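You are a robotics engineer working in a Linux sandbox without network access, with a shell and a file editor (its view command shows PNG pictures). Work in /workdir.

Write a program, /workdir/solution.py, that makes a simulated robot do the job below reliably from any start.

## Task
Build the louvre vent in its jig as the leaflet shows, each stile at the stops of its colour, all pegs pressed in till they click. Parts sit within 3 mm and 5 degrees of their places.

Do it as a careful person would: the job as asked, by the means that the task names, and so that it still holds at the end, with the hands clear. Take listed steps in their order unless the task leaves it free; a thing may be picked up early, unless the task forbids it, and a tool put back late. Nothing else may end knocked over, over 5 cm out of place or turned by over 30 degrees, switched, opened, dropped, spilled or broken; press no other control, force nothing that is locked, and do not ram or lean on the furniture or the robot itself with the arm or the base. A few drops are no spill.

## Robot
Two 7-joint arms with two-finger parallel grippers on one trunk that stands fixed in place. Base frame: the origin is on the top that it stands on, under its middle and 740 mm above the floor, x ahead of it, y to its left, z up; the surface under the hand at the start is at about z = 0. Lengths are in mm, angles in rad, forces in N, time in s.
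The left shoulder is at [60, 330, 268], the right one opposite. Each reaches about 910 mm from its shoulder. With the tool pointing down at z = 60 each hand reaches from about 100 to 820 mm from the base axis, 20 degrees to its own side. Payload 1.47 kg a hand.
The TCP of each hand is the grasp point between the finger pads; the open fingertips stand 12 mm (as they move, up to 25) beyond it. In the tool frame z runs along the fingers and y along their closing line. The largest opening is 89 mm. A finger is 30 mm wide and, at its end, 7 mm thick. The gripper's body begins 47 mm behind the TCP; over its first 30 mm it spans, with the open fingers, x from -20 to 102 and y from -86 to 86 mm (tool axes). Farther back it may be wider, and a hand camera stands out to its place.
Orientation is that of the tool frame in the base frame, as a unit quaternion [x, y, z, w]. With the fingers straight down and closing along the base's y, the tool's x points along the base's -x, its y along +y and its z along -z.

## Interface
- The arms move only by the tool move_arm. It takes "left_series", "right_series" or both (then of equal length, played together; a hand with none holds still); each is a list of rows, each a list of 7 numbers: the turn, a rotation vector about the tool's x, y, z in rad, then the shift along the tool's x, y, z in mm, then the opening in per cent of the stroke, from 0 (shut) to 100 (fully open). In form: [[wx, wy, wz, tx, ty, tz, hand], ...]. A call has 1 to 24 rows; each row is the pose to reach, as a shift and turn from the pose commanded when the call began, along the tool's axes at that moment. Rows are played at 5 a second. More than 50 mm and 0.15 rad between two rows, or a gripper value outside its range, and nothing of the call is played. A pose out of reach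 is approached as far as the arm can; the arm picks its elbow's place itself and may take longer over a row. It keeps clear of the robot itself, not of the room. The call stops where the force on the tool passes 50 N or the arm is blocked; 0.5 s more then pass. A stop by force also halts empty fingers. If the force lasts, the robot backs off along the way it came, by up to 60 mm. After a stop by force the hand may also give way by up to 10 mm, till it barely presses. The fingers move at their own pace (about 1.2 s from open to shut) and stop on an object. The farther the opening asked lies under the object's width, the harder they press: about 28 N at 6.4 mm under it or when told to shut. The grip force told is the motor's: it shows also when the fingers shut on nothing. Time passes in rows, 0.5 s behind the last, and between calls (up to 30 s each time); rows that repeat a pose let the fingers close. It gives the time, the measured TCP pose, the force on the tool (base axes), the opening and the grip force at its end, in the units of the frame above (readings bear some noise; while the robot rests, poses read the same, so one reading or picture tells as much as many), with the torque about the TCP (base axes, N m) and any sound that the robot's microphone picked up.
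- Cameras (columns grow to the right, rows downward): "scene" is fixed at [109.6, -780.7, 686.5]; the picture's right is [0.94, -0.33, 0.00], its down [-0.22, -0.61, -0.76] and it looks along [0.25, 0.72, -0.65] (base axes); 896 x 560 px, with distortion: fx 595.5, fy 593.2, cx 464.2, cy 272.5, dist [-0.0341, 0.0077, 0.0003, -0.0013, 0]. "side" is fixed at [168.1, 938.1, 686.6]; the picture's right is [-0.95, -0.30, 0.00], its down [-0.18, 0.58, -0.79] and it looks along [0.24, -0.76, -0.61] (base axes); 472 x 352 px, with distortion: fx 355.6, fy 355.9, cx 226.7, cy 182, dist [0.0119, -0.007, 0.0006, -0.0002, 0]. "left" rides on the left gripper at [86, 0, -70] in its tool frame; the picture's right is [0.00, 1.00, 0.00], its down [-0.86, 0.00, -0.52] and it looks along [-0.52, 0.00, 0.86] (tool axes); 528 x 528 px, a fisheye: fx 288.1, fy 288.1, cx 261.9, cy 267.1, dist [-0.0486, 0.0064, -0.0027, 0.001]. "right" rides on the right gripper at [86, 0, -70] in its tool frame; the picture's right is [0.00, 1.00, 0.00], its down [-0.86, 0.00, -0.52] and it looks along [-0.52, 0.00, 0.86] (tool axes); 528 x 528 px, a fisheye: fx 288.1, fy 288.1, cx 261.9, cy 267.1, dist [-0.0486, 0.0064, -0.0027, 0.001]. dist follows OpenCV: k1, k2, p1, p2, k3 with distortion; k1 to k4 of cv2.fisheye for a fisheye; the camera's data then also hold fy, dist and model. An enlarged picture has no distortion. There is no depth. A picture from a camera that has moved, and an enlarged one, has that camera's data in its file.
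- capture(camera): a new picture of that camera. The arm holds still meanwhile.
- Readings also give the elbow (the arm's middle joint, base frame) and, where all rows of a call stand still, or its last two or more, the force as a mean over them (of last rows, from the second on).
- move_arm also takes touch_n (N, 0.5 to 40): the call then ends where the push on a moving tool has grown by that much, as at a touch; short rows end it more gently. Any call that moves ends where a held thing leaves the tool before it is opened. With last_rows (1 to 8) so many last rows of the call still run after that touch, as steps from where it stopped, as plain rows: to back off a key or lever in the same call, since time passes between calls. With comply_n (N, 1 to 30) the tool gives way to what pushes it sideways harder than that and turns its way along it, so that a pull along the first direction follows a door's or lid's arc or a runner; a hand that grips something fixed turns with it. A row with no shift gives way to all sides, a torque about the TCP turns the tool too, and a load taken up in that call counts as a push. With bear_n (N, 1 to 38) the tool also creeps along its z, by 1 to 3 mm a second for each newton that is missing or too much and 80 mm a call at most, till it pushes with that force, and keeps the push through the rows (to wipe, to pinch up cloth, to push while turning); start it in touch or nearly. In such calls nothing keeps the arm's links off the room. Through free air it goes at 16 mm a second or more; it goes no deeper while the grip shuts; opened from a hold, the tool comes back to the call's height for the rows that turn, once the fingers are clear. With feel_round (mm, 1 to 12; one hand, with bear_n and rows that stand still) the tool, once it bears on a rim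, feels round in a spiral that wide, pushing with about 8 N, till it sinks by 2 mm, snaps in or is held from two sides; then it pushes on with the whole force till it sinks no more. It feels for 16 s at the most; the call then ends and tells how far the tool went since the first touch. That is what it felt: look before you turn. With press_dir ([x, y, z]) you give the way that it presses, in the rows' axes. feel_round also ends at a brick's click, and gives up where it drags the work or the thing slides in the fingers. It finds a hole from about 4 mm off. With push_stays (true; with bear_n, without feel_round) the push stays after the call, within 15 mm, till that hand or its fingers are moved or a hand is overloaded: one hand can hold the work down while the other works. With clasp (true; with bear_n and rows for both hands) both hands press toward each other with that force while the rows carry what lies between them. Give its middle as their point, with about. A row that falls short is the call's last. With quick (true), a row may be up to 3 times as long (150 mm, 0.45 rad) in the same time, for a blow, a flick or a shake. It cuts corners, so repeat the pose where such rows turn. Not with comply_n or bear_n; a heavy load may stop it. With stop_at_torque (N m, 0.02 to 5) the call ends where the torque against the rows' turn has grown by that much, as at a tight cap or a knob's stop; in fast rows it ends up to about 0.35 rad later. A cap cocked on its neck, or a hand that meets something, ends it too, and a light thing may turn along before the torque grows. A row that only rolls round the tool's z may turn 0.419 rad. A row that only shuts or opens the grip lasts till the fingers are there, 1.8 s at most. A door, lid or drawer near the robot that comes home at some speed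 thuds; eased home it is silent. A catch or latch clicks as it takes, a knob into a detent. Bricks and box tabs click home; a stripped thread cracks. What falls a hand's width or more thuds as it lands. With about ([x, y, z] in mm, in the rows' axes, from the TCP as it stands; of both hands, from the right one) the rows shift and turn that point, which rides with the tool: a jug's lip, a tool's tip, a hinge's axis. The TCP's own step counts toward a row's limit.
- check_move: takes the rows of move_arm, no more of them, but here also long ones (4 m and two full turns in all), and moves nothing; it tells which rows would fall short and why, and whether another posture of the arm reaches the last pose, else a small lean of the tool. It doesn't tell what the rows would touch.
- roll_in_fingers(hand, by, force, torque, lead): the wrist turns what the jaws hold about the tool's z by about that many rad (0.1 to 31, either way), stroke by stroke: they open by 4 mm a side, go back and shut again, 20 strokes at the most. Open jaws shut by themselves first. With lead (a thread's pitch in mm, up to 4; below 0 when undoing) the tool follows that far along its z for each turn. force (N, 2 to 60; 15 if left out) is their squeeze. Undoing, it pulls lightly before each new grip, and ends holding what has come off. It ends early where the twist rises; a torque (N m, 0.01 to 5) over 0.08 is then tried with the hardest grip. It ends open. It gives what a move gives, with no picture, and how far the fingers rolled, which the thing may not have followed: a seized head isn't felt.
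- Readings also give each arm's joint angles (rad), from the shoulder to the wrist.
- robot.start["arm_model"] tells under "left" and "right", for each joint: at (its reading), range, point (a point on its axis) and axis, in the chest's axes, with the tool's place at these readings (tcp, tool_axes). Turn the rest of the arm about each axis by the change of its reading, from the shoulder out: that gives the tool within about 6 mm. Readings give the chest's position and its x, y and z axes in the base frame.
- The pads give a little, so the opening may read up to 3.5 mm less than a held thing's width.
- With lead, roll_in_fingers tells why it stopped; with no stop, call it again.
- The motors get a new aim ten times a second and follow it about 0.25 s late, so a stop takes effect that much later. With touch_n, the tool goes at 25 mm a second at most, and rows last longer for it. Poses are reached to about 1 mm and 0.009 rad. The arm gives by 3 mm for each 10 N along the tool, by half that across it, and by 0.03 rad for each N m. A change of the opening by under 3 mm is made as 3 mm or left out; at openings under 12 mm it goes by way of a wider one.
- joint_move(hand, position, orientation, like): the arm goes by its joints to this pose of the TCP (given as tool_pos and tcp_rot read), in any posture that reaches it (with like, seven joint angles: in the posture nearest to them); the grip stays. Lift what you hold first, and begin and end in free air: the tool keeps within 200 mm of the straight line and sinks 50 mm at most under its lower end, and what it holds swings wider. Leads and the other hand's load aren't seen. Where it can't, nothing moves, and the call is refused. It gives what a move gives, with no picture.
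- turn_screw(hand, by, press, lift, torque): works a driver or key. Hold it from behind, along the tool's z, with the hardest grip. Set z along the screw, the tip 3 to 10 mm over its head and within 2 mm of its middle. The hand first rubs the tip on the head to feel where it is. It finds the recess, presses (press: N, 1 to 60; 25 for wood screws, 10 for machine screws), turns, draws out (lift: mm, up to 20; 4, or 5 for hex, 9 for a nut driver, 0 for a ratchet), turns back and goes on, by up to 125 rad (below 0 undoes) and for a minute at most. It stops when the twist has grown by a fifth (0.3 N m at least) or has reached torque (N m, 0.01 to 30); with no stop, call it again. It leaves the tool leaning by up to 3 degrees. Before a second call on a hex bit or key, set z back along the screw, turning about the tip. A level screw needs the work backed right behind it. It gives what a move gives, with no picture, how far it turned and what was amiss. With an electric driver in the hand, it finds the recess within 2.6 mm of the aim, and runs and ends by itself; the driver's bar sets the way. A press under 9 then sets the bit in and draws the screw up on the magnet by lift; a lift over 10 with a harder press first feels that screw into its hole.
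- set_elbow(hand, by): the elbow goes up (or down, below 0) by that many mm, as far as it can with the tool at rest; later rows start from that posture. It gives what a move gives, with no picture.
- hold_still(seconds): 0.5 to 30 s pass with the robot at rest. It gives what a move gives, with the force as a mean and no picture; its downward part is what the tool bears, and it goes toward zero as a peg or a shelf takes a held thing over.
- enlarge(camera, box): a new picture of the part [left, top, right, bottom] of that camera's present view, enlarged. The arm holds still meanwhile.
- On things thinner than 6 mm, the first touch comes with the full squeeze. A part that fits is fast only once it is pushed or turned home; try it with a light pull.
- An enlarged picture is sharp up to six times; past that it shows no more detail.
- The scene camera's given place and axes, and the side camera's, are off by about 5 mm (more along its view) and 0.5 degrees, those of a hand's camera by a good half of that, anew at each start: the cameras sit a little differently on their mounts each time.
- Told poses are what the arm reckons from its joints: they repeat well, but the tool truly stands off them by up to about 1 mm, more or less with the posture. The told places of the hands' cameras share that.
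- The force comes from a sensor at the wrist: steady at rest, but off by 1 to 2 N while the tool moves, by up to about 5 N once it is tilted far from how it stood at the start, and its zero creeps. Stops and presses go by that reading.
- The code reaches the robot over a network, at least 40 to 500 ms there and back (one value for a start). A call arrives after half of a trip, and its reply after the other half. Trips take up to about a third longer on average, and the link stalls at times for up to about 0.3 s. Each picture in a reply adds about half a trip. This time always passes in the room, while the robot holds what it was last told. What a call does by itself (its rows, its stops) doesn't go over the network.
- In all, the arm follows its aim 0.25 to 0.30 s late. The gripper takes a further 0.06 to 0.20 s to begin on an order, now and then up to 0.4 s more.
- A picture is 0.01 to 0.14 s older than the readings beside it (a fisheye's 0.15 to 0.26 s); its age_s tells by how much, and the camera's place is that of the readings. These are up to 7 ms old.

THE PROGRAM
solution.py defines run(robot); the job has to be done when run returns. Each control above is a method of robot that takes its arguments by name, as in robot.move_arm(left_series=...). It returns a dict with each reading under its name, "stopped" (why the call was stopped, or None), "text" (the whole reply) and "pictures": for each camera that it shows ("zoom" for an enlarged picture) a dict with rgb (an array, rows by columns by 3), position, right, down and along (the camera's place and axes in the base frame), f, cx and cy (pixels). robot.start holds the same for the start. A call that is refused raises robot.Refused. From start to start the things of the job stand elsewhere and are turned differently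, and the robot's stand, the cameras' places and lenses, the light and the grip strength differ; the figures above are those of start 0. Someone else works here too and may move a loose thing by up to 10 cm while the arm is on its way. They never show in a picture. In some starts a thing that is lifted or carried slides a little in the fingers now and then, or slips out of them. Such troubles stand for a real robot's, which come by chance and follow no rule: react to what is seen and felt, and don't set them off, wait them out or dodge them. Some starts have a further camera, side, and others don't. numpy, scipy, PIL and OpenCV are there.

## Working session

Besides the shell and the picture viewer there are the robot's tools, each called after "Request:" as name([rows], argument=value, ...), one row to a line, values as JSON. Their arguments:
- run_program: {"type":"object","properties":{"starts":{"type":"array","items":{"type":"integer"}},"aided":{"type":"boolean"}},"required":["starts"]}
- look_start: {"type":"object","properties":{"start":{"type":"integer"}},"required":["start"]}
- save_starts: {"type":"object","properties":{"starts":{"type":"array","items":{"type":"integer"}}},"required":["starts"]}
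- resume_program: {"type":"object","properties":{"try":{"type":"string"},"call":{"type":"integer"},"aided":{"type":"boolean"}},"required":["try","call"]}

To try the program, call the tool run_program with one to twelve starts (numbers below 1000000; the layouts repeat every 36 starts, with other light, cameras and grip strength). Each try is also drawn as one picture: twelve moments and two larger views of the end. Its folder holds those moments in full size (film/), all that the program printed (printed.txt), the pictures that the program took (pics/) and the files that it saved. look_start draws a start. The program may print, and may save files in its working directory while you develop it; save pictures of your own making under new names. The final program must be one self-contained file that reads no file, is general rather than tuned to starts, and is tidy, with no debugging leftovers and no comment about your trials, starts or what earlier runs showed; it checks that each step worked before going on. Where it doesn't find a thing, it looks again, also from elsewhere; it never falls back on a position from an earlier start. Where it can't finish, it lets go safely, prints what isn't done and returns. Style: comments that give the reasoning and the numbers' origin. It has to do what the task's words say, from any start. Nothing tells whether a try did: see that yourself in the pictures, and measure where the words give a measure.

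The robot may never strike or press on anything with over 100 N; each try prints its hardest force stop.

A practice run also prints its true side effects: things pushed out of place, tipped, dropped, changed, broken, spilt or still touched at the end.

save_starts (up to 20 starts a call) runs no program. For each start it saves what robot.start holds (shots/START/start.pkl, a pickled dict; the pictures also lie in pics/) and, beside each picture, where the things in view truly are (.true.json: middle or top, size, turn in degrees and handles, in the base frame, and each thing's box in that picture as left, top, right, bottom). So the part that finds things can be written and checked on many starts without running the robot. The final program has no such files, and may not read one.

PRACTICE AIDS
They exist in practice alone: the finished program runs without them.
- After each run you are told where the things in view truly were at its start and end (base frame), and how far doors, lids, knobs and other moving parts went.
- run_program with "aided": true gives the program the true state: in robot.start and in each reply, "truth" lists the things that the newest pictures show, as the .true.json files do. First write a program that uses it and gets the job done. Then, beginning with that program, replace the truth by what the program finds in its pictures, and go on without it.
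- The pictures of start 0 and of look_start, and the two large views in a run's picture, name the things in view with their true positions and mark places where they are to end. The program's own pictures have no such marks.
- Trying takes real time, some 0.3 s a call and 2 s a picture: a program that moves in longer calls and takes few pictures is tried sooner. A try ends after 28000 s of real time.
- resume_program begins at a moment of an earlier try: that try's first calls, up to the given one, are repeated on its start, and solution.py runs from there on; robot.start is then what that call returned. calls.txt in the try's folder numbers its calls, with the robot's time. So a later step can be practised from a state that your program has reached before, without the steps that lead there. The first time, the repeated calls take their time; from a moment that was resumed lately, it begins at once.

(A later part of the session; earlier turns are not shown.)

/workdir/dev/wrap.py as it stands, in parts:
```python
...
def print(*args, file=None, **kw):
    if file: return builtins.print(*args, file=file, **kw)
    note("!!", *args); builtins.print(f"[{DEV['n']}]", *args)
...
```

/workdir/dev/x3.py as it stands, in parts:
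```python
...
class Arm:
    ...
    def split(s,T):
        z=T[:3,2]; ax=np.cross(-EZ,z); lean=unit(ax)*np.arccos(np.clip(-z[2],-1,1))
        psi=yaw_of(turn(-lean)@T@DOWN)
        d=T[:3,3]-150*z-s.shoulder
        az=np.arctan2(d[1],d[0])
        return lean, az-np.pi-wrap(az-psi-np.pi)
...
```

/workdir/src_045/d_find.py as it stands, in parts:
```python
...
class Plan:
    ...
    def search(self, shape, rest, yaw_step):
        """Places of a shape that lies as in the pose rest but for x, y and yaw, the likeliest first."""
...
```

```bash
cd /workdir && cat src/f_bench.py | sed -n 330,621p
```

```text
            twelve = optimize.least_squares(misses, twelve, x_scale=([0.01] * 3 + [1] * 3) * 2, loss=loss, f_scale=2).x
        arm.mount, arm.origin = from_six(twelve[:6]), arm.origin @ from_six(twelve[6:])
        note("calib", arm.side, len(sightings), twelve[:3] * 1000, twelve[3:6], twelve[6:9] * 1000, twelve[9:], np.abs(misses(np.r_[twelve[:6], np.zeros(6)]))[:-12].reshape(-1, 6).max(1, initial=0))

    def calibrate_arms(self):
        """An arm that hardly gets to the jig takes the other's reckoning of it, and only relays stray parts."""
        sightings = {arm: self.sight_jig(arm) for arm in self.both[::-1]}
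        able = [arm for arm in sightings if len(sightings[arm]) >= 4]
        if not able:
            raise Trouble("no hand gets round the jig to measure it")
        self.arms = able
        for arm in able:
            self.calibrate(arm, sightings[arm], 100)
        for arm in set(self.both) - set(able):
            arm.origin = able[0].origin
            self.calibrate(arm, sightings[arm], 1)

    # ----- The loose parts

    def guesses_for(self, view, thing):
        """Poses near a resting thing's own to start fits from, since a fit may catch a wrong edge."""
        shape = thing.shape
        if not isinstance(shape, Peg):
            offsets = ((0, 0), (0, 3.5), (0, -3.5), (6, 0), (-6, 0), (0, 7), (0, -7))
            return [thing.place @ shift(x, y) for x, y in offsets]
        if thing.standing or thing.views:
            return [thing.place @ shift(x, y) for x, y in itertools.product((0, 2.5, -2.5), repeat=2)]
        # A lying peg rolls, and its shadow is as dark as itself: it is searched for anew.
        plan, middle = Plan(view, thing.middle, 1.1 * shape.length, thing.middle[2], 0.6), shift(z=shape.length / 2)
        finds = []
        for rest in RESTS[shape]:
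            places = itertools.islice(plan.search(shape, rest.pose, 0.07), 4)
            finds += [place @ middle for place in places if apart(place @ middle, thing.place @ middle) < 15][:1]
        if shape is CORNER_PEG:     # its two ends look much alike
            finds += [place @ turn(EX, np.pi) for place in finds]
        return [place @ shift(y=aside) @ turn(EX, swing) @ inv(middle) for aside in (0, 1.3, -1.3, 2.6, -2.6)
                for swing in (0, 0.08, -0.08) for place in finds] or [thing.place]

    def measure(self, view, thing, reach, widely=False, but=None):
        """Fit a resting thing anew. Returns its pose and the share of its edges that were found."""
        spin = min(0.1, reach / thing.shape.radius)
        in_hole = isinstance(thing.shape, Peg) and thing.standing
        tilt, rise = (0.1, 6) if thing.views else (0.05, 2) if in_hole else (0.01, 1)
        spread = in_axes_of(thing.place, (tilt, tilt, spin), (reach, reach, rise))
        if thing.shape is SLAT and thing.standing and not thing.views:
            spread[[0, 1, 5]] = 0.06, 0, 0.4 * reach        # its slot in the rack lets it lean, but holds it level
        guesses = self.guesses_for(view, thing) if widely else [thing.place]
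        views = [view] + [other for other in thing.views if other is not view]
        return best_fit(views, thing.shape, guesses, spread, reach, self.solids(thing, but))

    def overlaps(self, shape, place, depth=1.5):
        """The things that this one would be sunk into, with its skin or with its very core."""
        skin, core = apply(place, shape.skin), np.array([middle[:3, 3] for middle, _ in shape.solids(place)])
        return [thing for thing in self.things if (thing.shape, shape) != (RACK, SLAT)
                and ((distances(skin, thing.solids()) < -depth).mean() > 0.03
                     or distances(core, thing.solids()).min() < -1)]

    def look_at(self, arm, thing):
        if isinstance(thing.shape, Peg):
            return arm.look(apply(thing.place, thing.shape.body(1e4) * 1.3))
        return arm.look()

    def search(self, arm, view, shape, centre, radius):
        """Add to the known things what the view shows of this shape."""
        small = isinstance(shape, Peg)
        for rest in RESTS[shape]:
            plan, known = Plan(view, centre, radius, rest.top, 1.25 if small else 2.0), self.solids()
            guesses = (Thing(shape, guess) for guess in plan.search(shape, rest.pose, 0.13 if small else 0.04))
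            guesses = (thing for thing in itertools.islice(guesses, 60)
                       if not hidden(np.array([[*thing.middle[:2], rest.top]]), view.eye, known)[0])
            finds = []
            for thing in itertools.islice(guesses, KIT[shape] + 4):
                thing.place, share = self.measure(view, thing, 2.0 if small else 5.0)
                looks = plan.looks_like(shape, thing.place)
                in_sight = view.sees(apply(thing.place, shape.skin)).mean()
                note("cand", shape.name, thing.middle, share, looks, in_sight) if share > 0.4 and looks > 0.1 else 0
                if (share > (0.42 if small else rest.share) and looks > 0.25 and in_sight > 0.85
                        and thing.middle[0] < self.back):
                    finds.append((share + looks / 4, len(finds), thing))
            for _, _, thing in sorted(finds, reverse=True):
                if len(self.all(shape)) == KIT[shape] or self.overlaps(shape, thing.place):
                    continue
                if small:
                    # A peg is only some 30 pixels long, and shadows pass for one. Enlarged, they don't.
                    close = self.look_at(arm, thing)
                    thing.place, share = self.measure(close, thing, 1.5, widely=True)
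                    note("close", thing.middle, share)
                    show(close, [thing], "close")
                    if share < rest.share or self.overlaps(shape, thing.place):
                        continue
                self.things.append(thing)

    def fallen_guesses(self, view, shape, centre):
        """The likeliest poses for each way in which the shape can rest, at each level."""
        small, known = isinstance(shape, Peg), [(middle, half + 2) for middle, half in self.solids()]
        for rest, level in itertools.product(FALLEN[shape], LEVELS):
            plan = Plan(view, centre, 150 + shape.radius, level + rest.top, 1.25 if small else 2.0)
            places = itertools.islice(plan.search(shape, shift(z=level) @ rest.pose, 0.13 if small else 0.04), 30)
            yield from itertools.islice((place for place in places if not hidden(
                np.array([[*apply(place, shape.middle)[:2], plan.z + 3]]), view.eye, known)[0]),
                1 + KIT[shape] - len(self.all(shape)))

    def settle(self, thing):
        """Fit a long thing to all its views: one view leaves open how high it lies and how it is
        tilted. So it is lifted and swung about its top, again and again while that helps."""
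        share, others = 0.0, self.solids()
        rolls = (0.4, 0.8) if thing.shape is SLAT else (0.4,)
        for _ in range(4):
            ray, along = unit(thing.middle - thing.views[-1].eye), thing.place[:3, 0]
            top = pose((*thing.middle[:2], thing.top))
            swings = [0.15 * np.cross(EZ, along), *np.outer(rolls, along)]
            guesses = [pose(far * ray) @ top @ turn(swing) @ inv(top) @ thing.place
                       for swing in [0 * along, *swings, *np.negative(swings)] for far in (0, 9, -9)]
            spread = in_axes_of(thing.place, (0.2, 0.2, 0.06), (6, 6, 10))
            thing.place = best_fit(thing.views, thing.shape, guesses, spread, 6.0, others)[0]
            before, (thing.place, share) = share, fit(thing.views, thing.shape, thing.place, spread, 3.0, others)
            if not max(before + 0.03, 0.3) < share < 0.75:
                break

    def known_edges(self, view):
        """The edges of all known things in a view: their points, pixels, tangents, and how well they show."""
        edges = [(np.zeros((0, 3)), np.zeros((0, 2)), np.zeros((0, 2)), np.zeros(0))]
        for thing in self.things:
            points, pixels, tangents, scale, _ = drawn_edges(view, thing.shape, thing.place, self.solids(thing))
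            edges.append((apply(thing.place, points), pixels, tangents, edge_marks(view, pixels, tangents, scale)))
        return [np.concatenate(column) for column in zip(*edges)]

    def own_share(self, view, thing, known):
        """The share of a find's edges that show. Edges that belong to known things count for
        little. Those that show where it should hide them count against it, as do ends out of sight."""
        points, known_pixels, known_tangents, known_marks = known
        _, pixels, tangents, scale, lengthwise = drawn_edges(view, thing.shape, thing.place, self.solids(thing))
        marks = edge_marks(view, pixels, tangents, np.maximum(0.25 * scale, 1.0))
        ways = (known_pixels - pixels[:, None]) / scale[:, None, None]
        normals = tangents[:, ::-1] * (1, -1)
        along, across = (np.abs(np.einsum("ikc,ic->ik", ways, axis)) for axis in (tangents, normals))
        borrowed = ((across < 1.3) & (along < 2.5) & (np.abs(tangents @ known_tangents.T) > 0.97)).any(1)
        through = known_marks[hidden(points, view.eye, thing.solids(-1.5))]
        share = share_of(np.where(borrowed, np.minimum(marks, 0.35), marks), lengthwise)
        share *= 1 - 0.4 * overshoot(view, thing.shape, thing.place, self.solids(thing))
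        unseen = 1 - view.sees(apply(thing.place, thing.shape.body(1e4))).mean()
        return share - 0.6 * np.maximum(through - 0.3, 0).sum() / (len(through) + 8) - 0.4 * unseen

    def search_fallen(self, arm, views, shape, centre, hints):
        """What may have come to rest anywhere near centre, on its side or on other things, each
        with a mark. hints are poses in a seat or a slot that it may have dropped into."""
        small, view, rough = isinstance(shape, Peg), views[-1], []
        known = [self.known_edges(one) for one in views]
        hints = [hint for hint in hints if view.sees(hint[None, :3, 3])[0]]
        for guess in hints + list(self.fallen_guesses(view, shape, centre)):
            thing = Thing(shape, guess)
            thing.views = [view]
            thing.place, share = self.measure(view, thing, 2.0 if small else 6.0)
            if share > 0.25 and self.could_rest(thing, hints, 12):
                mark = self.own_share(view, thing, known[-1]) + self.colour_mark(view, thing) / 3
                rough.append((mark, len(rough), thing))
        finds, tried = [], []
        for _, _, thing in sorted(rough, reverse=True):
            corners = apply(thing.place, shape.body(1e4))
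            if len(tried) == 8 or any(np.linalg.norm(corners[:, None] - other, axis=2).min(1).max() < 5
                                      for other in tried):
                continue
            tried.append(corners)
            if small:
                thing.views = [self.look_at(arm, thing)]
                thing.place, _ = self.measure(thing.views[0], thing, 1.5, widely=True)
                share = self.own_share(thing.views[0], thing, self.known_edges(thing.views[0]))
            else:
                thing.views = list(views)
                self.settle(thing)
                share = np.mean([self.own_share(one, thing, edges) for one, edges in zip(views, known)])
            looks = self.colour_mark(view, thing)
            note("fallen", shape.name, to_six(thing.place), share, looks, self.could_rest(thing, hints, 3.5), self.would_topple(thing))
            if share > 0.35 and looks > 0.2 and self.could_rest(thing, hints, 3.5):
                finds.append((share + looks / 5 - 0.15 * self.would_topple(thing), thing))
        return finds

    def colour_mark(self, view, thing):
        shape, small = thing.shape, isinstance(thing.shape, Peg)
        if small and thing.standing:
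            return 0.5      # its colours do not show from above
        plan = Plan(view, thing.middle, shape.radius + 40, thing.top, 1.25 if small else 2.0)
        # Only its tag tells one stile from the other, so none of its colours may be amiss.
        return plan.looks_like(shape, thing.place, min if thing.standing and not shape.symmetric else np.mean)

    def could_rest(self, thing, hints, slack):
        """Whether the thing is borne by something and sunk into nothing, within slack mm."""
        points, sunk = apply(thing.place, thing.shape.skin), self.overlaps(thing.shape, thing.place, slack)
        if any(apart(thing.place, hint) < 8 and abs(thing.place[:3, 2] @ hint[:3, 2]) > 0.97 for hint in hints):
            # Holes and grooves are not left out of the boxes, so a part in its seat overlaps them.
            return not any(other.shape is thing.shape for other in sunk)
        lowest = points[:, 2].min()
        return not sunk and lowest > -slack and min(lowest, distances(points, self.solids()).min()) < slack

    def would_topple(self, thing):
        """Whether the thing's middle lies clearly outside the points that may bear it."""
        points = apply(thing.place, thing.shape.skin)
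        heights = np.minimum(points[:, 2], distances(points, self.solids(thing)))
        feet = points[heights < max(heights.min(), 0) + 3.5, :2].astype(np.float32)
        return cv2.pointPolygonTest(cv2.convexHull(feet), thing.middle[:2].tolist(), True) < -4

    def search_block(self):
        """Which pegs stand in the block's holes."""
        for block in self.all(BLOCK):
            arm = self.look_over(block.middle, 210)
            view = arm.look(np.vstack([apply(shift(z=z) @ block.place, BLOCK.body(1e4)) for z in (0, 38)]))
            block.place = max((self.measure(view, Thing(BLOCK, block.place @ spin), 4.0, but=block)
                               for spin in (np.eye(4), HALF_TURN)), key=lambda result: result[1])[0]
            top = np.median(view.brightness(apply(block.place, [(x, 0, BLOCK_TOP) for x in BLOCK_HOLES])))
            for x, y in itertools.product(BLOCK_HOLES, (18, -18)):
                foot = block.place @ shift(x, y, BLOCK_FLOOR)
                # A pale peg fills its hole with light; a black one shows by its outline.
                light = np.median(view.brightness(apply(foot, lattice(box(-2, 2, -2, 2, 12, 12), 2)))) / top
                share = fit([view], BUTTON_PEG, foot, [0.03, 0.03, 0, 0.7, 0.7, 0.7], 1.5, block.solids(-0.25))[1]
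                shape = CORNER_PEG if y > 0 and light > 0.45 else BUTTON_PEG if share > 0.5 else None
                note("hole", x, y, light, share)
                if shape in self.missing(KIT) and self.overlaps(shape, foot) in ([], [block]):
                    self.things.append(Thing(shape, foot))

    def missing(self, shapes):
        return [shape for shape in shapes if len(self.all(shape)) < KIT[shape]]

    def survey(self, shapes, near, height, looks):
        """Look over a point, then over the bench round it, until nothing of these shapes is missing."""
        grid = np.array(list(itertools.product((-120, 60, 240), (-440, -250, 0, 250, 440))), float)
        near = np.array(near[:2], float)
        spots = sorted((spot for spot in grid if np.linalg.norm(spot - near) > 60),
                       key=lambda spot: np.linalg.norm(spot - near))
        for spot in [near, *spots][:looks]:
            if not self.missing(shapes):
                break
            arm = self.look_over(spot, height)
            view = arm and arm.look()
            for shape in self.missing(shapes) if arm else ():
                self.search(arm, view, shape, spot, 1.1 * height)

    def find_again(self, lost, hints):
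        """Look for a thing that was moved or fell: from above its last place, then from round about."""
        shape, count, small = lost.shape, len(self.all(lost.shape)), isinstance(lost.shape, Peg)
        if small and lost.standing and distances(lost.place[None, :3, 3], [
                one for block in self.all(BLOCK) for one in block.solids()])[0] < 0:
            # It stood in the block, which may have been moved with all that stands in it.
            self.things = [thing for thing in self.things if thing.shape is not BLOCK
                           and (thing.fixed or not isinstance(thing.shape, Peg) or not thing.standing)]
            self.survey([BLOCK], lost.middle, 300, 5)
            self.search_block()
        views, finds = [], []
        for aside in ((-60, 50), (20, -30), (-70, -110), (70, 110), (-130, 60), (90, -120)):
            if len(self.all(shape)) > count or any(mark > SURE for mark, _ in finds):
                break
            centre = max([(0.6, lost), *finds], key=lambda find: find[0])[1].middle
            arm = self.look_over(centre[:2] + aside, 270)
            if not arm:
                continue
            view = arm.look()
            views = [*views[-1:], view]
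            # Whatever moved this thing may have moved its neighbours.
            for thing in [thing for thing in self.things if not thing.fixed and apart(thing.place, lost.place) < 160]:
                if (not (isinstance(thing.shape, Peg) and thing.standing) and thing.shape is not BLOCK
                        and view.sees(apply(thing.place, thing.shape.skin)).all()
                        and not self.confirm(arm, thing, 3.0, widely=not isinstance(thing.shape, Peg), view=view)):
                    self.things.remove(thing)
                    count -= thing.shape is shape
            for other in self.missing(KIT):
                if other is not shape or small:
                    self.search(arm, view, other, lost.middle, 300)
            # A long part's height takes two views to tell; a peg's shows by its size when enlarged.
            if len(self.all(shape)) <= count and (len(views) > 1 or small):
                finds += self.search_fallen(arm, views, shape, centre, hints)
        if small and len(self.all(shape)) <= count and not any(mark > SURE for mark, _ in finds):
            self.survey([shape], lost.middle, 300, 16)      # it may have rolled a long way
        for mark, thing in sorted(finds, key=lambda find: -find[0]):
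            # More than one is missing where the rack was moved; then all of them show equally well.
            if (shape in self.missing(KIT) and (mark > SURE or len(self.all(shape)) <= count)
                    and not any(other.shape is shape for other in self.overlaps(shape, thing.place))):
                self.things.append(thing)
                show(thing.views[-1], [thing], "fallen")

    def confirm(self, arm, thing, reach, widely=False, view=None, least=0.5):
        """Measure a resting thing from where the hand is. False if it is not there any more."""
        if view is None or isinstance(thing.shape, Peg):
            view = self.look_at(arm, thing)
        place, share = self.measure(view, thing, reach, widely)
        if thing.views:     # they help to place it, but only the new view tells that it is still there
            share = fit([view], thing.shape, place, np.zeros(6), reach, self.solids(thing))[1]
        note("confirm", thing.shape.name, arm.side, share, to_six(inv(thing.place) @ place))
        show(view, [Thing(thing.shape, place)], "take")
        # A pale peg hardly stands out from its block, nor a fallen part from the vent.
        if share > min(least, 0.3 if thing.shape is CORNER_PEG and thing.standing else 0.4 if thing.views else 1):
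            thing.place = place
            return True
        return False
```

```bash
cd /workdir && cat src/b0_shape.py; sed -n 250,288p src/g_steps.py
```

```text
# ---------------------------------------------------------------------------------------------
# The shapes of the kit and of the hand. Sizes were measured in enlarged pictures of them.
# ---------------------------------------------------------------------------------------------

def box(x0, x1, y0, y1, z0, z1):
    """A box as its middle's pose and its half sizes."""
    low, high = np.array([x0, y0, z0], float), np.array([x1, y1, z1], float)
    return pose((low + high) / 2), np.abs(high - low) / 2


def lattice(one_box, pitch):
    middle, half = one_box
    axes = [np.linspace(-size, size, int(np.ceil(2 * size / pitch)) + 1) for size in half]
    return apply(middle, np.stack(np.meshgrid(*axes), -1).reshape(-1, 3))


def distances(points, boxes):
    """How far each point is from the nearest of the boxes; below 0 inside one."""
    nearest = np.full(len(points), np.inf)
    for middle, half in boxes:
        out = np.abs(apply(inv(middle), points)) - half
        nearest = np.minimum(nearest, np.linalg.norm(np.maximum(out, 0), axis=1) + np.minimum(out.max(1), 0))
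    return nearest


class Shape:
    """A rigid thing: points along its edges, patches of known colour and the boxes it fills."""

    axis = EX       # its long direction

    def __init__(self, name, symmetric=False):
        self.name = name
        self.symmetric = symmetric      # the same after half a turn about its z
        self.points, self.tangents = np.zeros((0, 3)), np.zeros((0, 3))
        self.patches, self.boxes, self.holes = [], [], []
        self.plain = np.zeros((0, 2, 3))    # pairs of points on one face, with no edge between them

    def add(self, points, tangents):
        self.points = np.vstack([self.points, points])
        self.tangents = np.vstack([self.tangents, np.broadcast_to(tangents, points.shape)])

    def line(self, start, end, pitch=3.0):
        start, end = np.array(start, float), np.array(end, float)
        count = max(2, round(np.linalg.norm(end - start) / pitch))
        self.add(start + np.outer((np.arange(count) + 0.5) / count, end - start), unit(end - start))

    def rectangle(self, x0, x1, y0, y1, z, pitch=3.0):
        corners = [(x0, y0, z), (x1, y0, z), (x1, y1, z), (x0, y1, z)]
        for start, end in zip(corners, corners[1:] + corners[:1]):
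            self.line(start, end, pitch)

    def ring(self, x, y, z, radius, count=20):
        angles = np.arange(count) * 2 * np.pi / count
        out = np.c_[np.cos(angles), np.sin(angles), 0 * angles]
        self.add((x, y, z) + radius * out, np.cross(EZ, out))

    def hole(self, x, y, z, radius):
        self.holes.append((x, y, z))
        self.ring(x, y, z, radius)
        self.patch("dark", x - 1, x + 1, y - 1, y + 1, z)

    def cuboid(self, x0, x1, y0, y1, z0, z1):
        self.rectangle(x0, x1, y0, y1, z0)
        self.rectangle(x0, x1, y0, y1, z1)
        for x, y in itertools.product((x0, x1), (y0, y1)):
            self.line((x, y, z0), (x, y, z1))
        self.solid(x0, x1, y0, y1, z0, z1)

    def patch(self, colour, x0, x1, y0, y1, z):
        self.patches.append((colour, lattice(box(x0, x1, y0, y1, z, z), 14)))

    def flanks(self, colour, x, y, z0, z1):
        """Patches on both long sides. They show when the thing has fallen over."""
        self.patches += [(colour, lattice(box(-x, x, side, side, z0, z1), 14)) for side in (-y, y)]

    def plain_strip(self, x0, x1, y, z):
        pairs = [[(x, y, z), (x + 3, y, z)] for x in range(x0, x1 - 2, 2)]
        self.plain = np.vstack([self.plain, pairs])

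    def solid(self, x0, x1, y0, y1, z0, z1):
        self.boxes.append(box(x0, x1, y0, y1, z0, z1))

    def solids(self, place, grow=0.0):
        return [(place @ middle, half + grow) for middle, half in self.boxes]

    def body(self, pitch):
        return np.vstack([lattice(one, pitch) for one in self.boxes])

    def lowest(self, place):
        return apply(place, self.body(1e4))[:, 2].min()

    def skin(self):
        """Points all over its surface, to measure distances from."""
        points = self.body(4.0 if self.radius < 170 else 10.0)
        return points[distances(points, self.boxes) > -0.01]

    def radius(self):
        return np.linalg.norm(self.body(1e4), axis=1).max()

    def middle(self):
        corners = self.body(1e4)
        return (corners.min(0) + corners.max(0)) / 2

    def edges(self, eye):
        """The edge points, with their tangents, that an eye sees (all in the shape's frame)."""
        # The boxes are shrunk a little, or each would hide its own edges.
        shown = ~hidden(self.points, eye, self.solids(np.eye(4), -0.25))
        return self.points[shown], self.tangents[shown]


class Peg(Shape):
    """A round thing along z, from (z, radius) pairs. Its outline depends on where the eye is."""

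    axis = EZ

    def __init__(self, name, profile, rims, colour):
        super().__init__(name, symmetric=True)
        self.profile = np.array(profile, float)
        self.length, self.width = self.profile[-1, 0], 2 * self.profile[:, 1].max()
        self.rims, self.colour = rims, colour
        for (z0, r0), (z1, r1) in zip(profile, profile[1:]):
            if z1 > z0:
                radius = 0.85 * max(r0, r1)     # a square post that the round one nearly covers
                self.solid(-radius, radius, -radius, radius, z0, z1)
                heights = np.arange(z0 + 2, z1 - 1, 3.0)
                if len(heights) > 2:
                    self.patches.append((colour, np.outer(heights, EZ)))

    def lowest(self, place):
        return place[2, 3] + (self.profile @ (place[2, 2], -np.hypot(*place[2, :2]))).min()

    def edges(self, eye):
        outline = Shape(self.name)
        bearing, distance = np.arctan2(eye[1], eye[0]), max(np.hypot(eye[0], eye[1]), 1e-6)
        for (z0, r0), (z1, r1) in zip(self.profile, self.profile[1:]):
            if z1 > z0:
                # Sight lines graze a cone where its radius, carried on to the eye's level, is
                # the eye's distance from the axis times the cosine of the angle round it.
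                cosine = (r0 + (r1 - r0) * (eye[2] - z0) / (z1 - z0)) / distance
                for side in (-1, 1) if abs(cosine) < 1 else ():
                    angle = bearing + side * np.arccos(cosine)
                    out = np.array([np.cos(angle), np.sin(angle), 0])
                    outline.line(r0 * out + z0 * EZ, r1 * out + z1 * EZ, 1.0)
        for z, radius in self.profile[self.rims]:
            outline.ring(0, 0, z, radius, round(5 * radius))
        rays = outline.points[:, None] + unit(eye - outline.points)[:, None] * np.arange(0.5, 50)[:, None]
        radii = np.interp(rays[..., 2], *self.profile.T, left=0, right=0)
        shown = ~(np.hypot(rays[..., 0], rays[..., 1]) < radii - 0.2).any(1)
        return outline.points[shown], outline.tangents[shown]


# The jig's frame is the frame of the whole job: its origin is on the bench under the middle of
# the plate, x points from the red stops to the blue ones, z up.
PLATE = 12.0                    # the plate's thickness
FRAME_TOP = PLATE + 40          # the top of stiles and rails in the jig
STILE_X, RAIL_Y = 91.0, 117.0   # middles of the stiles and the rails; the corner holes are there
BUTTON_Y = 54.0                 # the button pegs' holes, along a stile
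GROOVE_PITCH, GROOVE_MOUTH = 36.0, 19.0     # a groove's mouth lies that far beyond its pitch mark
GROOVE_WIDTH, GROOVE_LENGTH = 8.9, 49.5     # the grooves slant by 45 degrees
BLOCK_TOP, BLOCK_FLOOR = 20.0, 8.0          # the peg block's top and the floor of its holes
LEAFLET_FOOT = 190.0                        # how far the leaflet's foot plate reaches back
BLOCK_HOLES = (-51.0, -17.0, 17.0, 51.0)    # along it; wide ones at y = 18, narrow ones at -18


def make_jig():
    jig = Shape("jig")
    jig.rectangle(-125, 125, -152, 152, PLATE)
    jig.solid(-125, 125, -152, 152, 0, PLATE)
    for a in (-1, 1):
        jig.ring(116 * a, 0, PLATE, 3.75)
        jig.ring(0, 142 * a, PLATE, 3.75)
        for b in (-1, 1):
            jig.patch("blue" if a > 0 else "red", 113 * a, 118 * a, 68 * b, 112 * b, PLATE + 10)
            for x0, x1, y0, y1, height in ((107.5, 123.5, 60, 120, 10), (50, 110, 132.5, 150.2, 10),
                                           (55, 74.5, 65 - 5 * b, 79 - 5 * b, 6)):
                for inset, z in ((0, 0), (0, height - 2.5), (2.5, height)):     # chamfered stops
                    corners = (a * (x0 + inset), a * (x1 - inset), b * (y0 + inset), b * (y1 - inset))
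                    jig.rectangle(*corners, PLATE + z, 4.0)
                    if z:
                        jig.solid(*corners, PLATE, PLATE + z)
    return jig


def make_stile(colour, grooved):
    """x along it, the way the grooves rise; grooved is the sign of y on the grooves' side."""
    stile = Shape(colour + " stile")
    stile.rectangle(-101.5, 101.5, -16, 16, 40)
    stile.rectangle(-132, 132, -16, 16, 0)
    stile.solid(-101.5, 101.5, -16, 16, 0, 40)
    stile.solid(-132, 132, -16, 16, 0, 20)
    stile.rectangle(-30, 30, -2 * grooved, -12 * grooved, 40)
    stile.patch(colour, -25, 25, -6 * grooved, -8 * grooved, 40)
    stile.flanks("brown", 110, 16, 4, 14)
    stile.patch("brown", -100, 100, -8, 8, 0)
    stile.plain_strip(-45, 45, 0, 0)
    stile.plain_strip(-80, 80, -16 * grooved, 20)
    for a in (-1, 1):
        stile.rectangle(101.5 * a, 132 * a, -16, 16, 20)
        stile.hole(BUTTON_Y * a, 0, 40, 3.55)
        stile.hole(RAIL_Y * a, 0, 20, 5.15)
        stile.patch("brown", 66 * a, 96 * a, -10 * grooved, 2 * grooved, 40)
        for b in (-16, 16):
            stile.line((132 * a, b, 0), (132 * a, b, 20))
            stile.line((101.5 * a, b, 20), (101.5 * a, b, 40))
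    down, across = unit(np.array([[-1.0, 0, -1], [1, 0, -1]]))
    for k in range(-2, 3):
        mouth = np.array([k * GROOVE_PITCH + GROOVE_MOUTH, 16 * grooved, 40])
        lips = [mouth + a * GROOVE_WIDTH / 2 ** 0.5 * EX for a in (-1, 1)]
        ends = [mouth + GROOVE_LENGTH * down + a * GROOVE_WIDTH / 2 * across for a in (-1, 1)]
        floor = -8 * grooved * EY
        stile.line(lips[0] + floor, lips[1] + floor, 2)
        for lip, end in zip(lips, ends):
            stile.line(lip, lip + floor, 2)
            stile.line(lip, end, 4)
    return stile


def make_rail():
    rail = Shape("rail", symmetric=True)
    rail.cuboid(-107, 107, -15, 15, 20, 40)
    rail.cuboid(-74.6, 74.6, -15, 15, 0, 20)
    # The two halves are of one piece: no edge runs between them.
    real = (rail.points[:, 2] != 20) | (np.abs(rail.points[:, 0]) > 74.5)
    rail.points, rail.tangents = rail.points[real], rail.tangents[real]
    rail.flanks("brown", 68, 15, 6, 26)
    rail.patch("brown", -68, 68, -8, 8, 0)
    for a in (-1, 1):
        rail.hole(STILE_X * a, 0, 40, 5.15)
        rail.patch("brown", 5 * a, 78 * a, -8, 8, 40)
    return rail


def make_bead():
    bead = Shape("cover bead", symmetric=True)
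    bead.cuboid(-100, 100, -16, 16, 0, 12)
    bead.patch("brown", -40, 40, -9, 9, 12)
    for a in (-1, 1):
        bead.hole(BUTTON_Y * a, 0, 12, 3.8)
        bead.patch("brown", 66 * a, 94 * a, -9, 9, 12)
    return bead


class Slat(Shape):
    """x along it, y through it, z across its width, from its middle. Its edges are rounded."""

    HALF, ROUNDING = np.array([82.0, 4, 22]), 1.0

    def __init__(self):
        super().__init__("slat", symmetric=True)
        self.cuboid(-82, 82, -4, 4, -22, 22)
        for x in (-82, 82):     # seen edge-on, only its ends tell where it is along and across
            self.line((x, -2.5, 22), (x, 2.5, 22), 0.25)
        for x in (-52, 0, 52):
            self.patch("pale", x - 24, x + 24, 0, 0, 22)
        self.flanks("pale", 74, 4, -15, 9)
        for x, (y, z) in itertools.product((-80, 65), ((0, 22), (-4, 12), (4, 12))):
            self.plain_strip(x, x + 15, y, z)

    def edges(self, eye):
        # A rounded edge shows where the sight line grazes it, or at its middle between two
        # faces that are both in sight.
        points, tangents = super().edges(eye)
        out = np.sign(points) * (np.abs(points) > self.HALF - 1e-6)
        facing = out * (eye - points)
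        grazing = np.abs(facing).sum(1, keepdims=True) - np.abs(facing)
        normals = unit(out * np.where((facing < 0).any(1, keepdims=True), grazing, 1))
        return points + self.ROUNDING * (normals - out), tangents


def make_block():
    block = Shape("peg block")
    block.cuboid(-69, 69, -36, 36, 0, BLOCK_TOP)
    block.patch("tan", -60, 60, -30, -8, BLOCK_TOP)
    for x in BLOCK_HOLES:
        block.ring(x, -18, BLOCK_TOP, 4.1)
        block.ring(x, 18, BLOCK_TOP, 5.7)
    return block


def make_leaflet():
    """From the middle of its lower edge, x toward its back: an A3 board that leans by 30 degrees."""
    leaflet, lean = Shape("leaflet"), turn(EY, np.pi / 6)
    leaflet.line((0, -210, 0), (0, 210, 0), 6.0)
    for y in (-210, 210):
        leaflet.line((0, y, 0), apply(lean, (0, y, 297)), 4.0)
        leaflet.patch("bench", -8, 8, y * 1.06, y * 1.12, 0)
        leaflet.patch("white", 8, 14, y * 0.8, y * 0.94, 0)
    leaflet.patch("white", 5, 5, -180, 180, 0)
    leaflet.patch("bench", -8, -8, -180, 180, 0)
    middle, half = box(0, 8, -210, 210, 0, 297)
    leaflet.boxes.append((lean @ middle, half))
    leaflet.solid(0, LEAFLET_FOOT, -210, 210, 0, 4)
    leaflet.solid(100, LEAFLET_FOOT, -140, 140, 0, 160)     # its prop
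    return leaflet


JIG, RAIL, BEAD, SLAT, BLOCK = make_jig(), make_rail(), make_bead(), Slat(), make_block()
LEAFLET = make_leaflet()
RACK = Shape("rack")                        # x along the slats that stand in it
RACK.solid(-45, 45, -78, 78, 0, 22)
POST = Shape("post")                        # an arm's foot, or the camera's pole between them
POST.solid(-62, 62, -45, 45, 0, 340)
POST.solid(-45, 45, -62, 62, 0, 340)
RED_STILE, BLUE_STILE = make_stile("red", 1), make_stile("blue", -1)
CORNER_PEG = Peg("corner peg", [(0, 3.5), (4, 5), (53, 5), (54, 4.2)], [0, 3], "pale")
BUTTON_PEG = Peg("button peg", [(0, 2.25), (4.3, 3.3), (26, 3.3), (26, 8), (35.6, 8), (38.4, 5.1)],
                 [0, 3, 4, 5], "black")

PEG_THROUGH = {CORNER_PEG: 20.0, BUTTON_PEG: 12.0}     # how deep a peg is in when it meets the stile,
PEG_DEPTH = {CORNER_PEG: 36.0, BUTTON_PEG: 26.0}       # and once it has clicked; the last 11 mm are tight

CAMERA_AT = np.array([86.0, 0, -70])        # a hand camera in the tool's frame
FISHEYE_RIM = 1.02                          # beyond this radius, in focal lengths, all is black
FULL_GAP = 88.8


def fingertip(gap):
    """How far the fingertips stand beyond the TCP: they swing on 55 mm links, from 12 when open."""
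    return np.sqrt(55 ** 2 - (35.5 - (FULL_GAP - gap) / 2) ** 2) - 30


def hand_boxes(gap):
    """The hand in the tool's frame: fingers (the first four boxes), links, camera, plug, body, wrist."""
    tip, half = fingertip(gap), gap / 2
    boxes = [box(-15, 15, a * half, a * (half + 7), tip - 38, tip) for a in (-1, 1)]
    boxes += [box(-10, 10, a * half, a * (half + 14), tip - 50, tip - 11) for a in (-1, 1)]
    boxes += [box(-20, 20, a * half, a * (half + 26), -47, tip - 38) for a in (-1, 1)]
    reach = max(half + 42, 58)
    boxes += [box(-22, 22, -reach, reach, -77, -46), box(38, 104, -23, 23, -122, -45),
              box(-68, -39, -26, 26, -150, -78)]
    # Body and wrist are round: each is two boxes that cross.
    return boxes + [box(-x, x, -y, y, z0, z1) for x, y, z0, z1 in (
        (42, 30, -160, -68), (29, 57, -160, -68), (52, 32, -300, -160), (32, 52, -300, -160))]


def finger_corners(gap):
    return np.vstack([lattice(one, 1e4) for one in hand_boxes(gap)[:2]])
        self.things.remove(thing)
        self.lost.append((thing, [*hints, *(self.seat @ shift(z=rise) for rise in rises)]))

    def find_lost(self):
        while self.lost:
            self.find_again(*self.lost.pop())

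    def approach(self, thing, arm, grip):
        """Go to 70 mm before a thing, and measure it from there."""
        note("take", to_six(grip.tool), grip[1:])
        self.travel(arm, thing.place @ grip.tool @ shift(z=-70), grip.opening)
        if not self.confirm(arm, thing, 1.5 if thing.shape is BUTTON_PEG else 4.0, widely=True):
            self.lose(thing)
            raise Gone(f"the {thing.shape.name} is not where it was seen")

    def grasp(self, thing, arm, grip):
        """Feel the way down round a thing, look again and grip."""
        self.approach(thing, arm, grip)
        name, tool = thing.shape.name, thing.place @ grip.tool
        arm.move(tool @ shift(z=-45), *[tool @ shift(z=grip.sink)] * 2, touch_n=4 if grip.sink else 6)
        if apart(arm.tool, tool) > 2.5 + grip.sink / 2 or not self.confirm(arm, thing, 1.0, least=0.3):
            arm.move(tool @ shift(z=-70))
            self.lose(thing, thing.place)
            raise Trouble(f"the {name} did not come between the fingers")
        arm.set_gap(0)
        if not grip.width - 4.5 < arm.gap < grip.width + 2:
            arm.set_gap(grip.opening)
            arm.move(tool @ shift(z=-70))
            self.lose(thing, thing.place)
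            raise Trouble(f"the {name} was not gripped")
        arm.load, arm.width, arm.taken_from, thing.views = thing, arm.gap, thing.place, []
        arm.grip = squared(inv(thing.place) @ arm.tool, grip.tool)

    def take(self, thing, arm, grip):
        self.grasp(thing, arm, grip)
        in_slot = thing.shape is SLAT and grip.width < 10
        arm.move(pose((50 * thing.place[:3, 2]) if in_slot else 35 * EZ) @ arm.aimed, stride=12)

    def fetch(self, shape, seat):
```

```bash
cd /workdir && ls runs/045_start21 | head -20; cat runs/045_start21/printed.txt | cut -c1-200; sed -n 425,520p runs/045_start21/calls.txt | cut -c1-220; ls runs/046_start21 | grep state
```

```text
calls.txt
film
film.png
pics
printed.txt
solution.py
corner peg: the rail is not where it was seen
corner peg: the corner peg is not where it was seen
corner peg: the rail is not where it was seen
The vent is built.
425 595.6 s move_arm
426 595.9 s enlarge
427 600.2 s move_arm
428 600.6 s enlarge
429 602.2 s move_arm
430 604.4 s move_arm
431 608.5 s check_move
432 610.5 s move_arm
433 612.9 s move_arm
434 614.7 s move_arm
435 615.0 s enlarge
436 617.1 s move_arm
437 620.1 s move_arm
438 621.1 s move_arm
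439 622.8 s move_arm
440 624.2 s move_arm
441 624.8 s check_move
442 625.2 s check_move
443 626.0 s check_move
444 628.4 s move_arm
445 630.0 s move_arm
446 631.2 s move_arm
447 631.5 s enlarge
448 635.8 s move_arm
449 636.1 s enlarge
450 637.9 s move_arm
451 639.3 s move_arm
452 640.4 s check_move
453 643.6 s move_arm
454 646.2 s move_arm
455 648.2 s move_arm
456 648.5 s enlarge
457 649.8 s move_arm
458 651.8 s move_arm
459 652.8 s move_arm
460 654.5 s move_arm
461 656.6 s move_arm
462 657.6 s move_arm
463 658.6 s move_arm
464 660.6 s move_arm
465 661.6 s move_arm
466 662.6 s move_arm
467 666.4 s move_arm
468 667.4 s move_arm
469 668.4 s move_arm
470 670.2 s move_arm
471 671.2 s move_arm
472 672.2 s move_arm
473 674.3 s move_arm
474 675.4 s move_arm
475 676.4 s move_arm
476 678.3 s move_arm
477 679.3 s move_arm
478 680.3 s move_arm
479 682.6 s move_arm
480 683.6 s move_arm
481 684.6 s move_arm
482 686.3 s move_arm
483 687.3 s move_arm
484 688.3 s move_arm
485 690.0 s move_arm
486 691.0 s move_arm
487 692.0 s move_arm
488 693.9 s move_arm
489 694.9 s move_arm
490 695.9 s move_arm
491 697.8 s move_arm
492 699.4 s move_arm
493 699.7 s check_move
494 700.9 s move_arm
495 701.2 s enlarge
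496 702.8 s check_move
497 706.6 s move_arm
498 709.4 s move_arm
499 711.7 s move_arm
500 713.1 s move_arm
501 714.5 s move_arm
502 715.4 s check_move
503 715.9 s check_move
504 716.2 s check_move
505 719.8 s move_arm
506 720.1 s enlarge
507 720.8 s check_move
508 721.1 s check_move
509 722.7 s move_arm
510 723.0 s capture
511 724.2 s check_move
512 724.5 s check_move
513 726.1 s move_arm
514 726.4 s enlarge
515 727.1 s check_move
516 727.4 s check_move
517 729.0 s move_arm
518 729.3 s capture
519 729.7 s enlarge
520 730.2 s enlarge
state00_0.pkl
state01_2.pkl
state02_77.pkl
state03_81.pkl
state04_116.pkl
state05_139.pkl
state06_160.pkl
state07_205.pkl
state08_242.pkl
state09_278.pkl
state10_315.pkl
state11_354.pkl
state12_385.pkl
state13_409.pkl
state14_443.pkl
state15_468.pkl
state16_493.pkl
state17_514.pkl
```

```bash
cd /workdir && awk '/===== 13/,0' runs/046_start21/notes.txt | cut -c1-190 | head -90
```

```text
[409] ===== 13 corner peg 522s
[413] still rail 0.87 <[ 0.  0. -0.] [ 0.9  0.2 -0. ]> <[0.3 0.  0. ] [ 0.9 -0.4 -1.1]>
[413]       true-est still [-0.4  1.6  0.7]
[423] take <[-127.3  127.3    0. ] [-0.  -0.  67.9]> (np.float64(10.0), np.float64(20.0), 0, 0)
[428] confirm corner peg left 0.46 <[-0.3 -0.  -0. ] [ 0.   0.2 -0.9]>
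[430] confirm corner peg left 0.71 <[-2.4 -0.  -0. ] [ 0.1 -1.  -0.5]>
[437] held 0.68 <[ 3.5 -0.2 -0. ] [-0.9  0.4  2.4]>
[437] holder 0.81 <[ 0.  -0.  -0.2] [ 0.2 -0.2 -0. ]>
[439] in 41.07 <[ 0.2 -0.   0.2] [  0.3  -0.  -28.1]> [-0.8  2.2  4. ] [-0.21  0.5   0.  ]
[443] ===== 14 corner peg 575s
[445] take <[-127.3  127.3    0. ] [-0.  -0.  67.9]> (np.float64(10.0), np.float64(20.0), 0, 0)
[450] confirm corner peg left 0.54 <[ 0.9 -0.1  0. ] [-0.4  1.1 -1.6]>
[450]       true-est take [0.6 1.2 1. ]
[452] confirm corner peg left 0.58 <[-0.2  0.1  0. ] [ 0.5  0.  -0.2]>
[452]       true-est take [0.7 0.7 1.2]
[459] held 0.73 <[-2.5 -0.7  0. ] [-0.5  1.4 -2.2]>
[459] holder 0.72 <[-0.   0.   0.1] [-0.5 -0.  -0.1]>
[459]       true-est held [ 2.3 -2.3  3.6]
[461] in 45.00 <[-0.2  0.1  0.2] [ 0.2 -1.2 -4.7]> [0.2 1.1 0.4] [-0.3   0.14  0.  ]
[464] in 45.00 <[ 0.2 -0.2 -0.4] [  0.6   3.2 -30.3]> [-0.2  1.2 -0.2] [-1.46  2.43 -4.72]
[468]       true-est freed [ 1.1  0.  -0.6]
[468] ===== 15 corner peg 625s
[473] still rail 0.75 <[ 0.  -0.  -0.1] [ 1.4 -0.1 -0. ]> <[  0.6  -0.2 180. ] [ 0.2  0.  -1.5]>
[473]       true-est still [ 0.1  1.2 -1.4]
[475] take <[-127.3  127.3    0. ] [-0.  -0.  67.9]> (np.float64(10.0), np.float64(20.0), 0, 0)
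[479] confirm corner peg left 0.46 <[-0.  -0.1  0.1] [-0.2  0.4 -1. ]>
[479]       true-est take [0.9 1.2 0.5]
[481] confirm corner peg left 0.46 <[-0.2  0.   0. ] [0.3 0.2 0.2]>
[481]       true-est take [1.2 0.9 0.3]
[487] held 0.67 <[-0.  -0.9  0. ] [-0.2  0.5  0. ]>
[487] holder 0.79 <[ 0.  -0.   0.2] [-0.5 -0.2  0.1]>
[487]       true-est held [ 1.7 -0.   0.2]
[489] in 42.62 <[-0.1 -0.3 -0.1] [  0.6   0.2 -26.6]> [ 0.5  1.5 -2.8] [-0.05  0.18  0.  ]
[493]       true-est freed [ 0.   0.3 -1. ]
[493] ===== 16 corner peg 666s
[495] take <[-127.3  127.3    0. ] [-0.  -0.  67.9]> (np.float64(10.0), np.float64(20.0), 0, 0)
[500] confirm corner peg left 0.46 <[ 0.2 -0.1  0. ] [-0.3  1.  -1.1]>
[500]       true-est take [1.  1.3 0.8]
[502] confirm corner peg left 0.73 <[-2.5  0.1  0. ] [ 0.4 -1.5  0.2]>
[502]       true-est take [0.7 0.9 0.6]
[508] held 0.64 <[ 2.6 -0.6 -0. ] [-0.4  1.5  1. ]>
[508] holder 0.82 <[-0.   0.   0.5] [1.4 0.2 0.2]>
[508]       true-est held [0.8 0.7 0.1]
[510] in 41.38 <[ 0.1 -0.1  0. ] [  0.5  -0.2 -24.3]> [ 0.7  0.9 -2.4] [ 0.03 -0.1   0.  ]
[514]       true-est freed [-1.2  2.  -3.6]
[514] !! end 17 corner peg 715s cpu 63s
```

```bash
cd /workdir && cat > dev/pegstats.py <<'E'
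import glob,re,sys,collections
import numpy as np
rows=[]
for f in sorted(glob.glob('runs/0[34]*_start*/notes.txt')):
    run=f.split('/')[1]
    if int(run[:3])<int(sys.argv[1]): continue
    step=None;seq=[]
    def flush():
        if step and seq: rows.append((run,step,list(seq)))
    for l in open(f):
        m=re.search(r'===== (\d+) (.*?) \d+s',l)
        if m:
            flush(); seq=[]; step=(int(m[1]),m[2]) if m[2]=='corner peg' else None; continue
        if not step: continue
        m=re.search(r'\] in ([\d.]+) <\[(.*?)\] \[(.*?)\]>',l)
        if m: seq.append(-float(m[3].split()[2]))
        elif 'eased' in l: seq.append('E')
        elif '] held' in l:
            m=re.search(r'held ([\d.]+) <\[(.*?)\] \[(.*?)\]>',l); r=np.array(m[2].split(),float); seq.append('H%.1f'%np.hypot(*r[:2]))
        elif '!!' in l: seq.append(l.split('!!')[1].strip()[:50])
    flush()
puts=[r for r in rows if r[1][0]<=16]
print(len(puts))
for r in rows:
    if len(r[2])>2 or r[1][0]>16 or isinstance(r[2][-1],str) or r[2][-1]<22: print(r[0],r[1][0],r[2])
E
python3 dev/pegstats.py 37 | cut -c1-220
```

```text
148
037_start46 13 ['H0.8', -3.2, 17.1, 21.3, 24.1]
037_start47 14 ['H0.4', 18.6, 18.7, 22.8]
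037_start47 15 ['H1.5', 21.1, 18.6, 20.2, 19.5, 24.6]
037_start50 15 ['H13.0', -1.4, -1.5, -1.3, -1.5, -1.4, -0.9, -1.3, -1.4, -0.9, -0.6, 'H11.8', 3.2, 3.3, 4.0, 3.6, 4.0, 29.1]
037_start55 14 ['H0.9', 4.7, 4.8, 5.2, 'H8.7', 4.6, 18.7, 18.4, 19.8, 19.4, 20.5, 20.5, 20.0, 20.6, 'H3.7', -0.9, -1.9, -1.6, -4.0, 22.0, 21.9, 25.2]
037_start55 16 ['H1.1', 3.8, 3.7, 22.8]
039_start55 14 ['H0.9', 3.0, 28.1]
040_start47 13 ['H2.1', 20.1, 20.7, 24.9]
040_start47 14 ['H0.4', 21.3, 21.3, 29.0]
043_start74 13 ['corner peg: the corner peg slipped out of the fing', 'H1.7', 1.3, 29.5]
046_start21 14 ['H2.6', 4.7, 30.3]
046_start21 16 ['H2.7', 24.3, 'end 17 corner peg 715s cpu 63s']
```

```bash
cd /workdir && cat dev/jumps.py; grep -h "!!" runs/04[0-4]_start*/notes.txt runs/03[3-9]_start*/notes.txt | grep -v " end " | sed 's/^\[[0-9]*\] //' | cut -c1-90 | sort | uniq -c | sort -rn | head -50
```

```text
# things that jump sideways although no hand holds them
import sys,glob,re,numpy as np
seen=set()
for run in sorted(glob.glob('/workdir/runs/0[34]*_start*')):
    try: T=open(run+'/truth.txt').read().splitlines(); L=open(run+'/log.txt').read().splitlines()
    except FileNotFoundError: continue
    hand={}
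    for l in L:
        m=re.match(r'(\d+) move_arm (\w+) .*?s ([\d.]+) \[([^\]]*)\] \[[^\]]*\] ([\d.]+)',l)
        if m: hand[int(m[1])]=(np.array(m[4].split(),float),float(m[5]),float(m[3]))
    prev=None;lasth=None;known=[]
    for l in T:
        n,rest=l.split(' ',1); n=int(n)
        cur=[(k,np.array(c,float)) for k,c in eval(rest.replace('np.float64',''))]
        if prev and n in hand and lasth is not None:
            gone=[(k,p) for k,p in prev if not any(k==j and np.linalg.norm(c-p)<12 for j,c in cur)]
            new=[(k,c) for k,c in cur if not any(k==j and np.linalg.norm(c-p)<12 for j,p in known)]
            for k,p in gone:
                for j,c in new:
                    rest_z=any(abs(c[2]-z)<1 for z in (4,5,6,8,20,30,35,27)) 
                    if j==k and 20<np.linalg.norm((c-p)[:2])<110 and rest_z and p[2]<60 and (abs(c[2]-p[2])<1 or np.linalg.norm(p-lasth[0])>100):
                        print(run[-12:],n,int(hand[n][2]),'s',k[:12],p.round(),c.round(),'gap',lasth[1],hand[n][1],'dist',np.linalg.norm(p-lasth[0]).round(),np.linalg.norm(p-hand[n][0]).round())
        prev=cur; known=[q for q in known if not any(q[0]==k and np.linalg.norm(q[1]-c)<3 for k,c in cur)][-80:]+cur
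        if n in hand: lasth=hand[n]
     20 !! slat 2: no hand can bring the slat to its place
     18 !! button peg: the button peg had to be drawn into the open
     16 !! button peg: no hand can bring the button peg to its place
     11 !! blue stile: the blue stile slipped out of the fingers
      9 !! rail: the rail slipped out of the fingers
      8 !! button peg: the right hand fell short of its aim
      8 !! button peg: the button peg was not gripped
      7 !! slat 3: no hand can bring the slat to its place
      7 !! red stile: the red stile had to be drawn into the open
      6 !! slat 4: the slat is not where it was seen
      6 !! button peg: the button peg slipped out of the fingers
      6 !! button peg: the button peg is not where it was seen
      6 !! button peg: the button peg did not come between the fingers
      6 !! blue stile: the blue stile had to be turned over
      5 !! red stile: the red stile slipped out of the fingers
      5 !! Traceback (most recent call last): /   File "solution.py", line 2457, in run /     (job
      4 !! slat 5: the slat is not where it was seen
      4 !! slat 3: the slat slipped out of the fingers
      4 !! slat 2: the slat slipped out of the fingers
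      4 !! rail: the rail had to be turned over
      4 !! rail: the rail did not come between the fingers
      4 !! button peg: the button peg did not click
      4 !! blue stile: the blue stile did not come between the fingers
      3 !! slat 5: the slat slipped out of the fingers
      3 !! slat 5: the slat is not fully in its grooves
      3 !! slat 4: the slat is not fully in its grooves
      3 !! slat 2: the slat is not in the fingers as it was
      3 !! red stile: the red stile did not come between the fingers
      3 !! button peg: the left hand fell short of its aim
      2 !! slat 5: the slat was not gripped
      2 !! slat 5: the slat did not come between the fingers
      2 !! slat 5: the right hand was stopped on its way: stopped in row 3 (right hand): the force
      2 !! slat 3: the slat is not where it was seen
      2 !! slat 3: the slat is not in the fingers as it was
      2 !! slat 3: the slat did not come between the fingers
      2 !! red stile: the red stile is not where it was seen
      2 !! button peg: the button peg is not in its hole
      2 !! button peg: no hand can press the button peg
      2 !! blue stile: the blue stile had to be drawn into the open
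      2 !! Traceback (most recent call last): /   File "solution.py", line 2553, in run /     (job
      2 !! Traceback (most recent call last): /   File "solution.py", line 2498, in run /     (job
      1 !! slat 5: the slat is not in the fingers as it was
      1 !! slat 4: the slat was not gripped
      1 !! slat 4: the slat slipped out of the fingers
      1 !! slat 4: the slat had to be drawn into the open
      1 !! slat 4: the slat did not come between the fingers
      1 !! slat 3: the slat is not in its grooves
      1 !! slat 3: the slat is not fully in its grooves
      1 !! slat 2: the slat does not go into its grooves
      1 !! slat 1: the slat slipped out of the fingers
```

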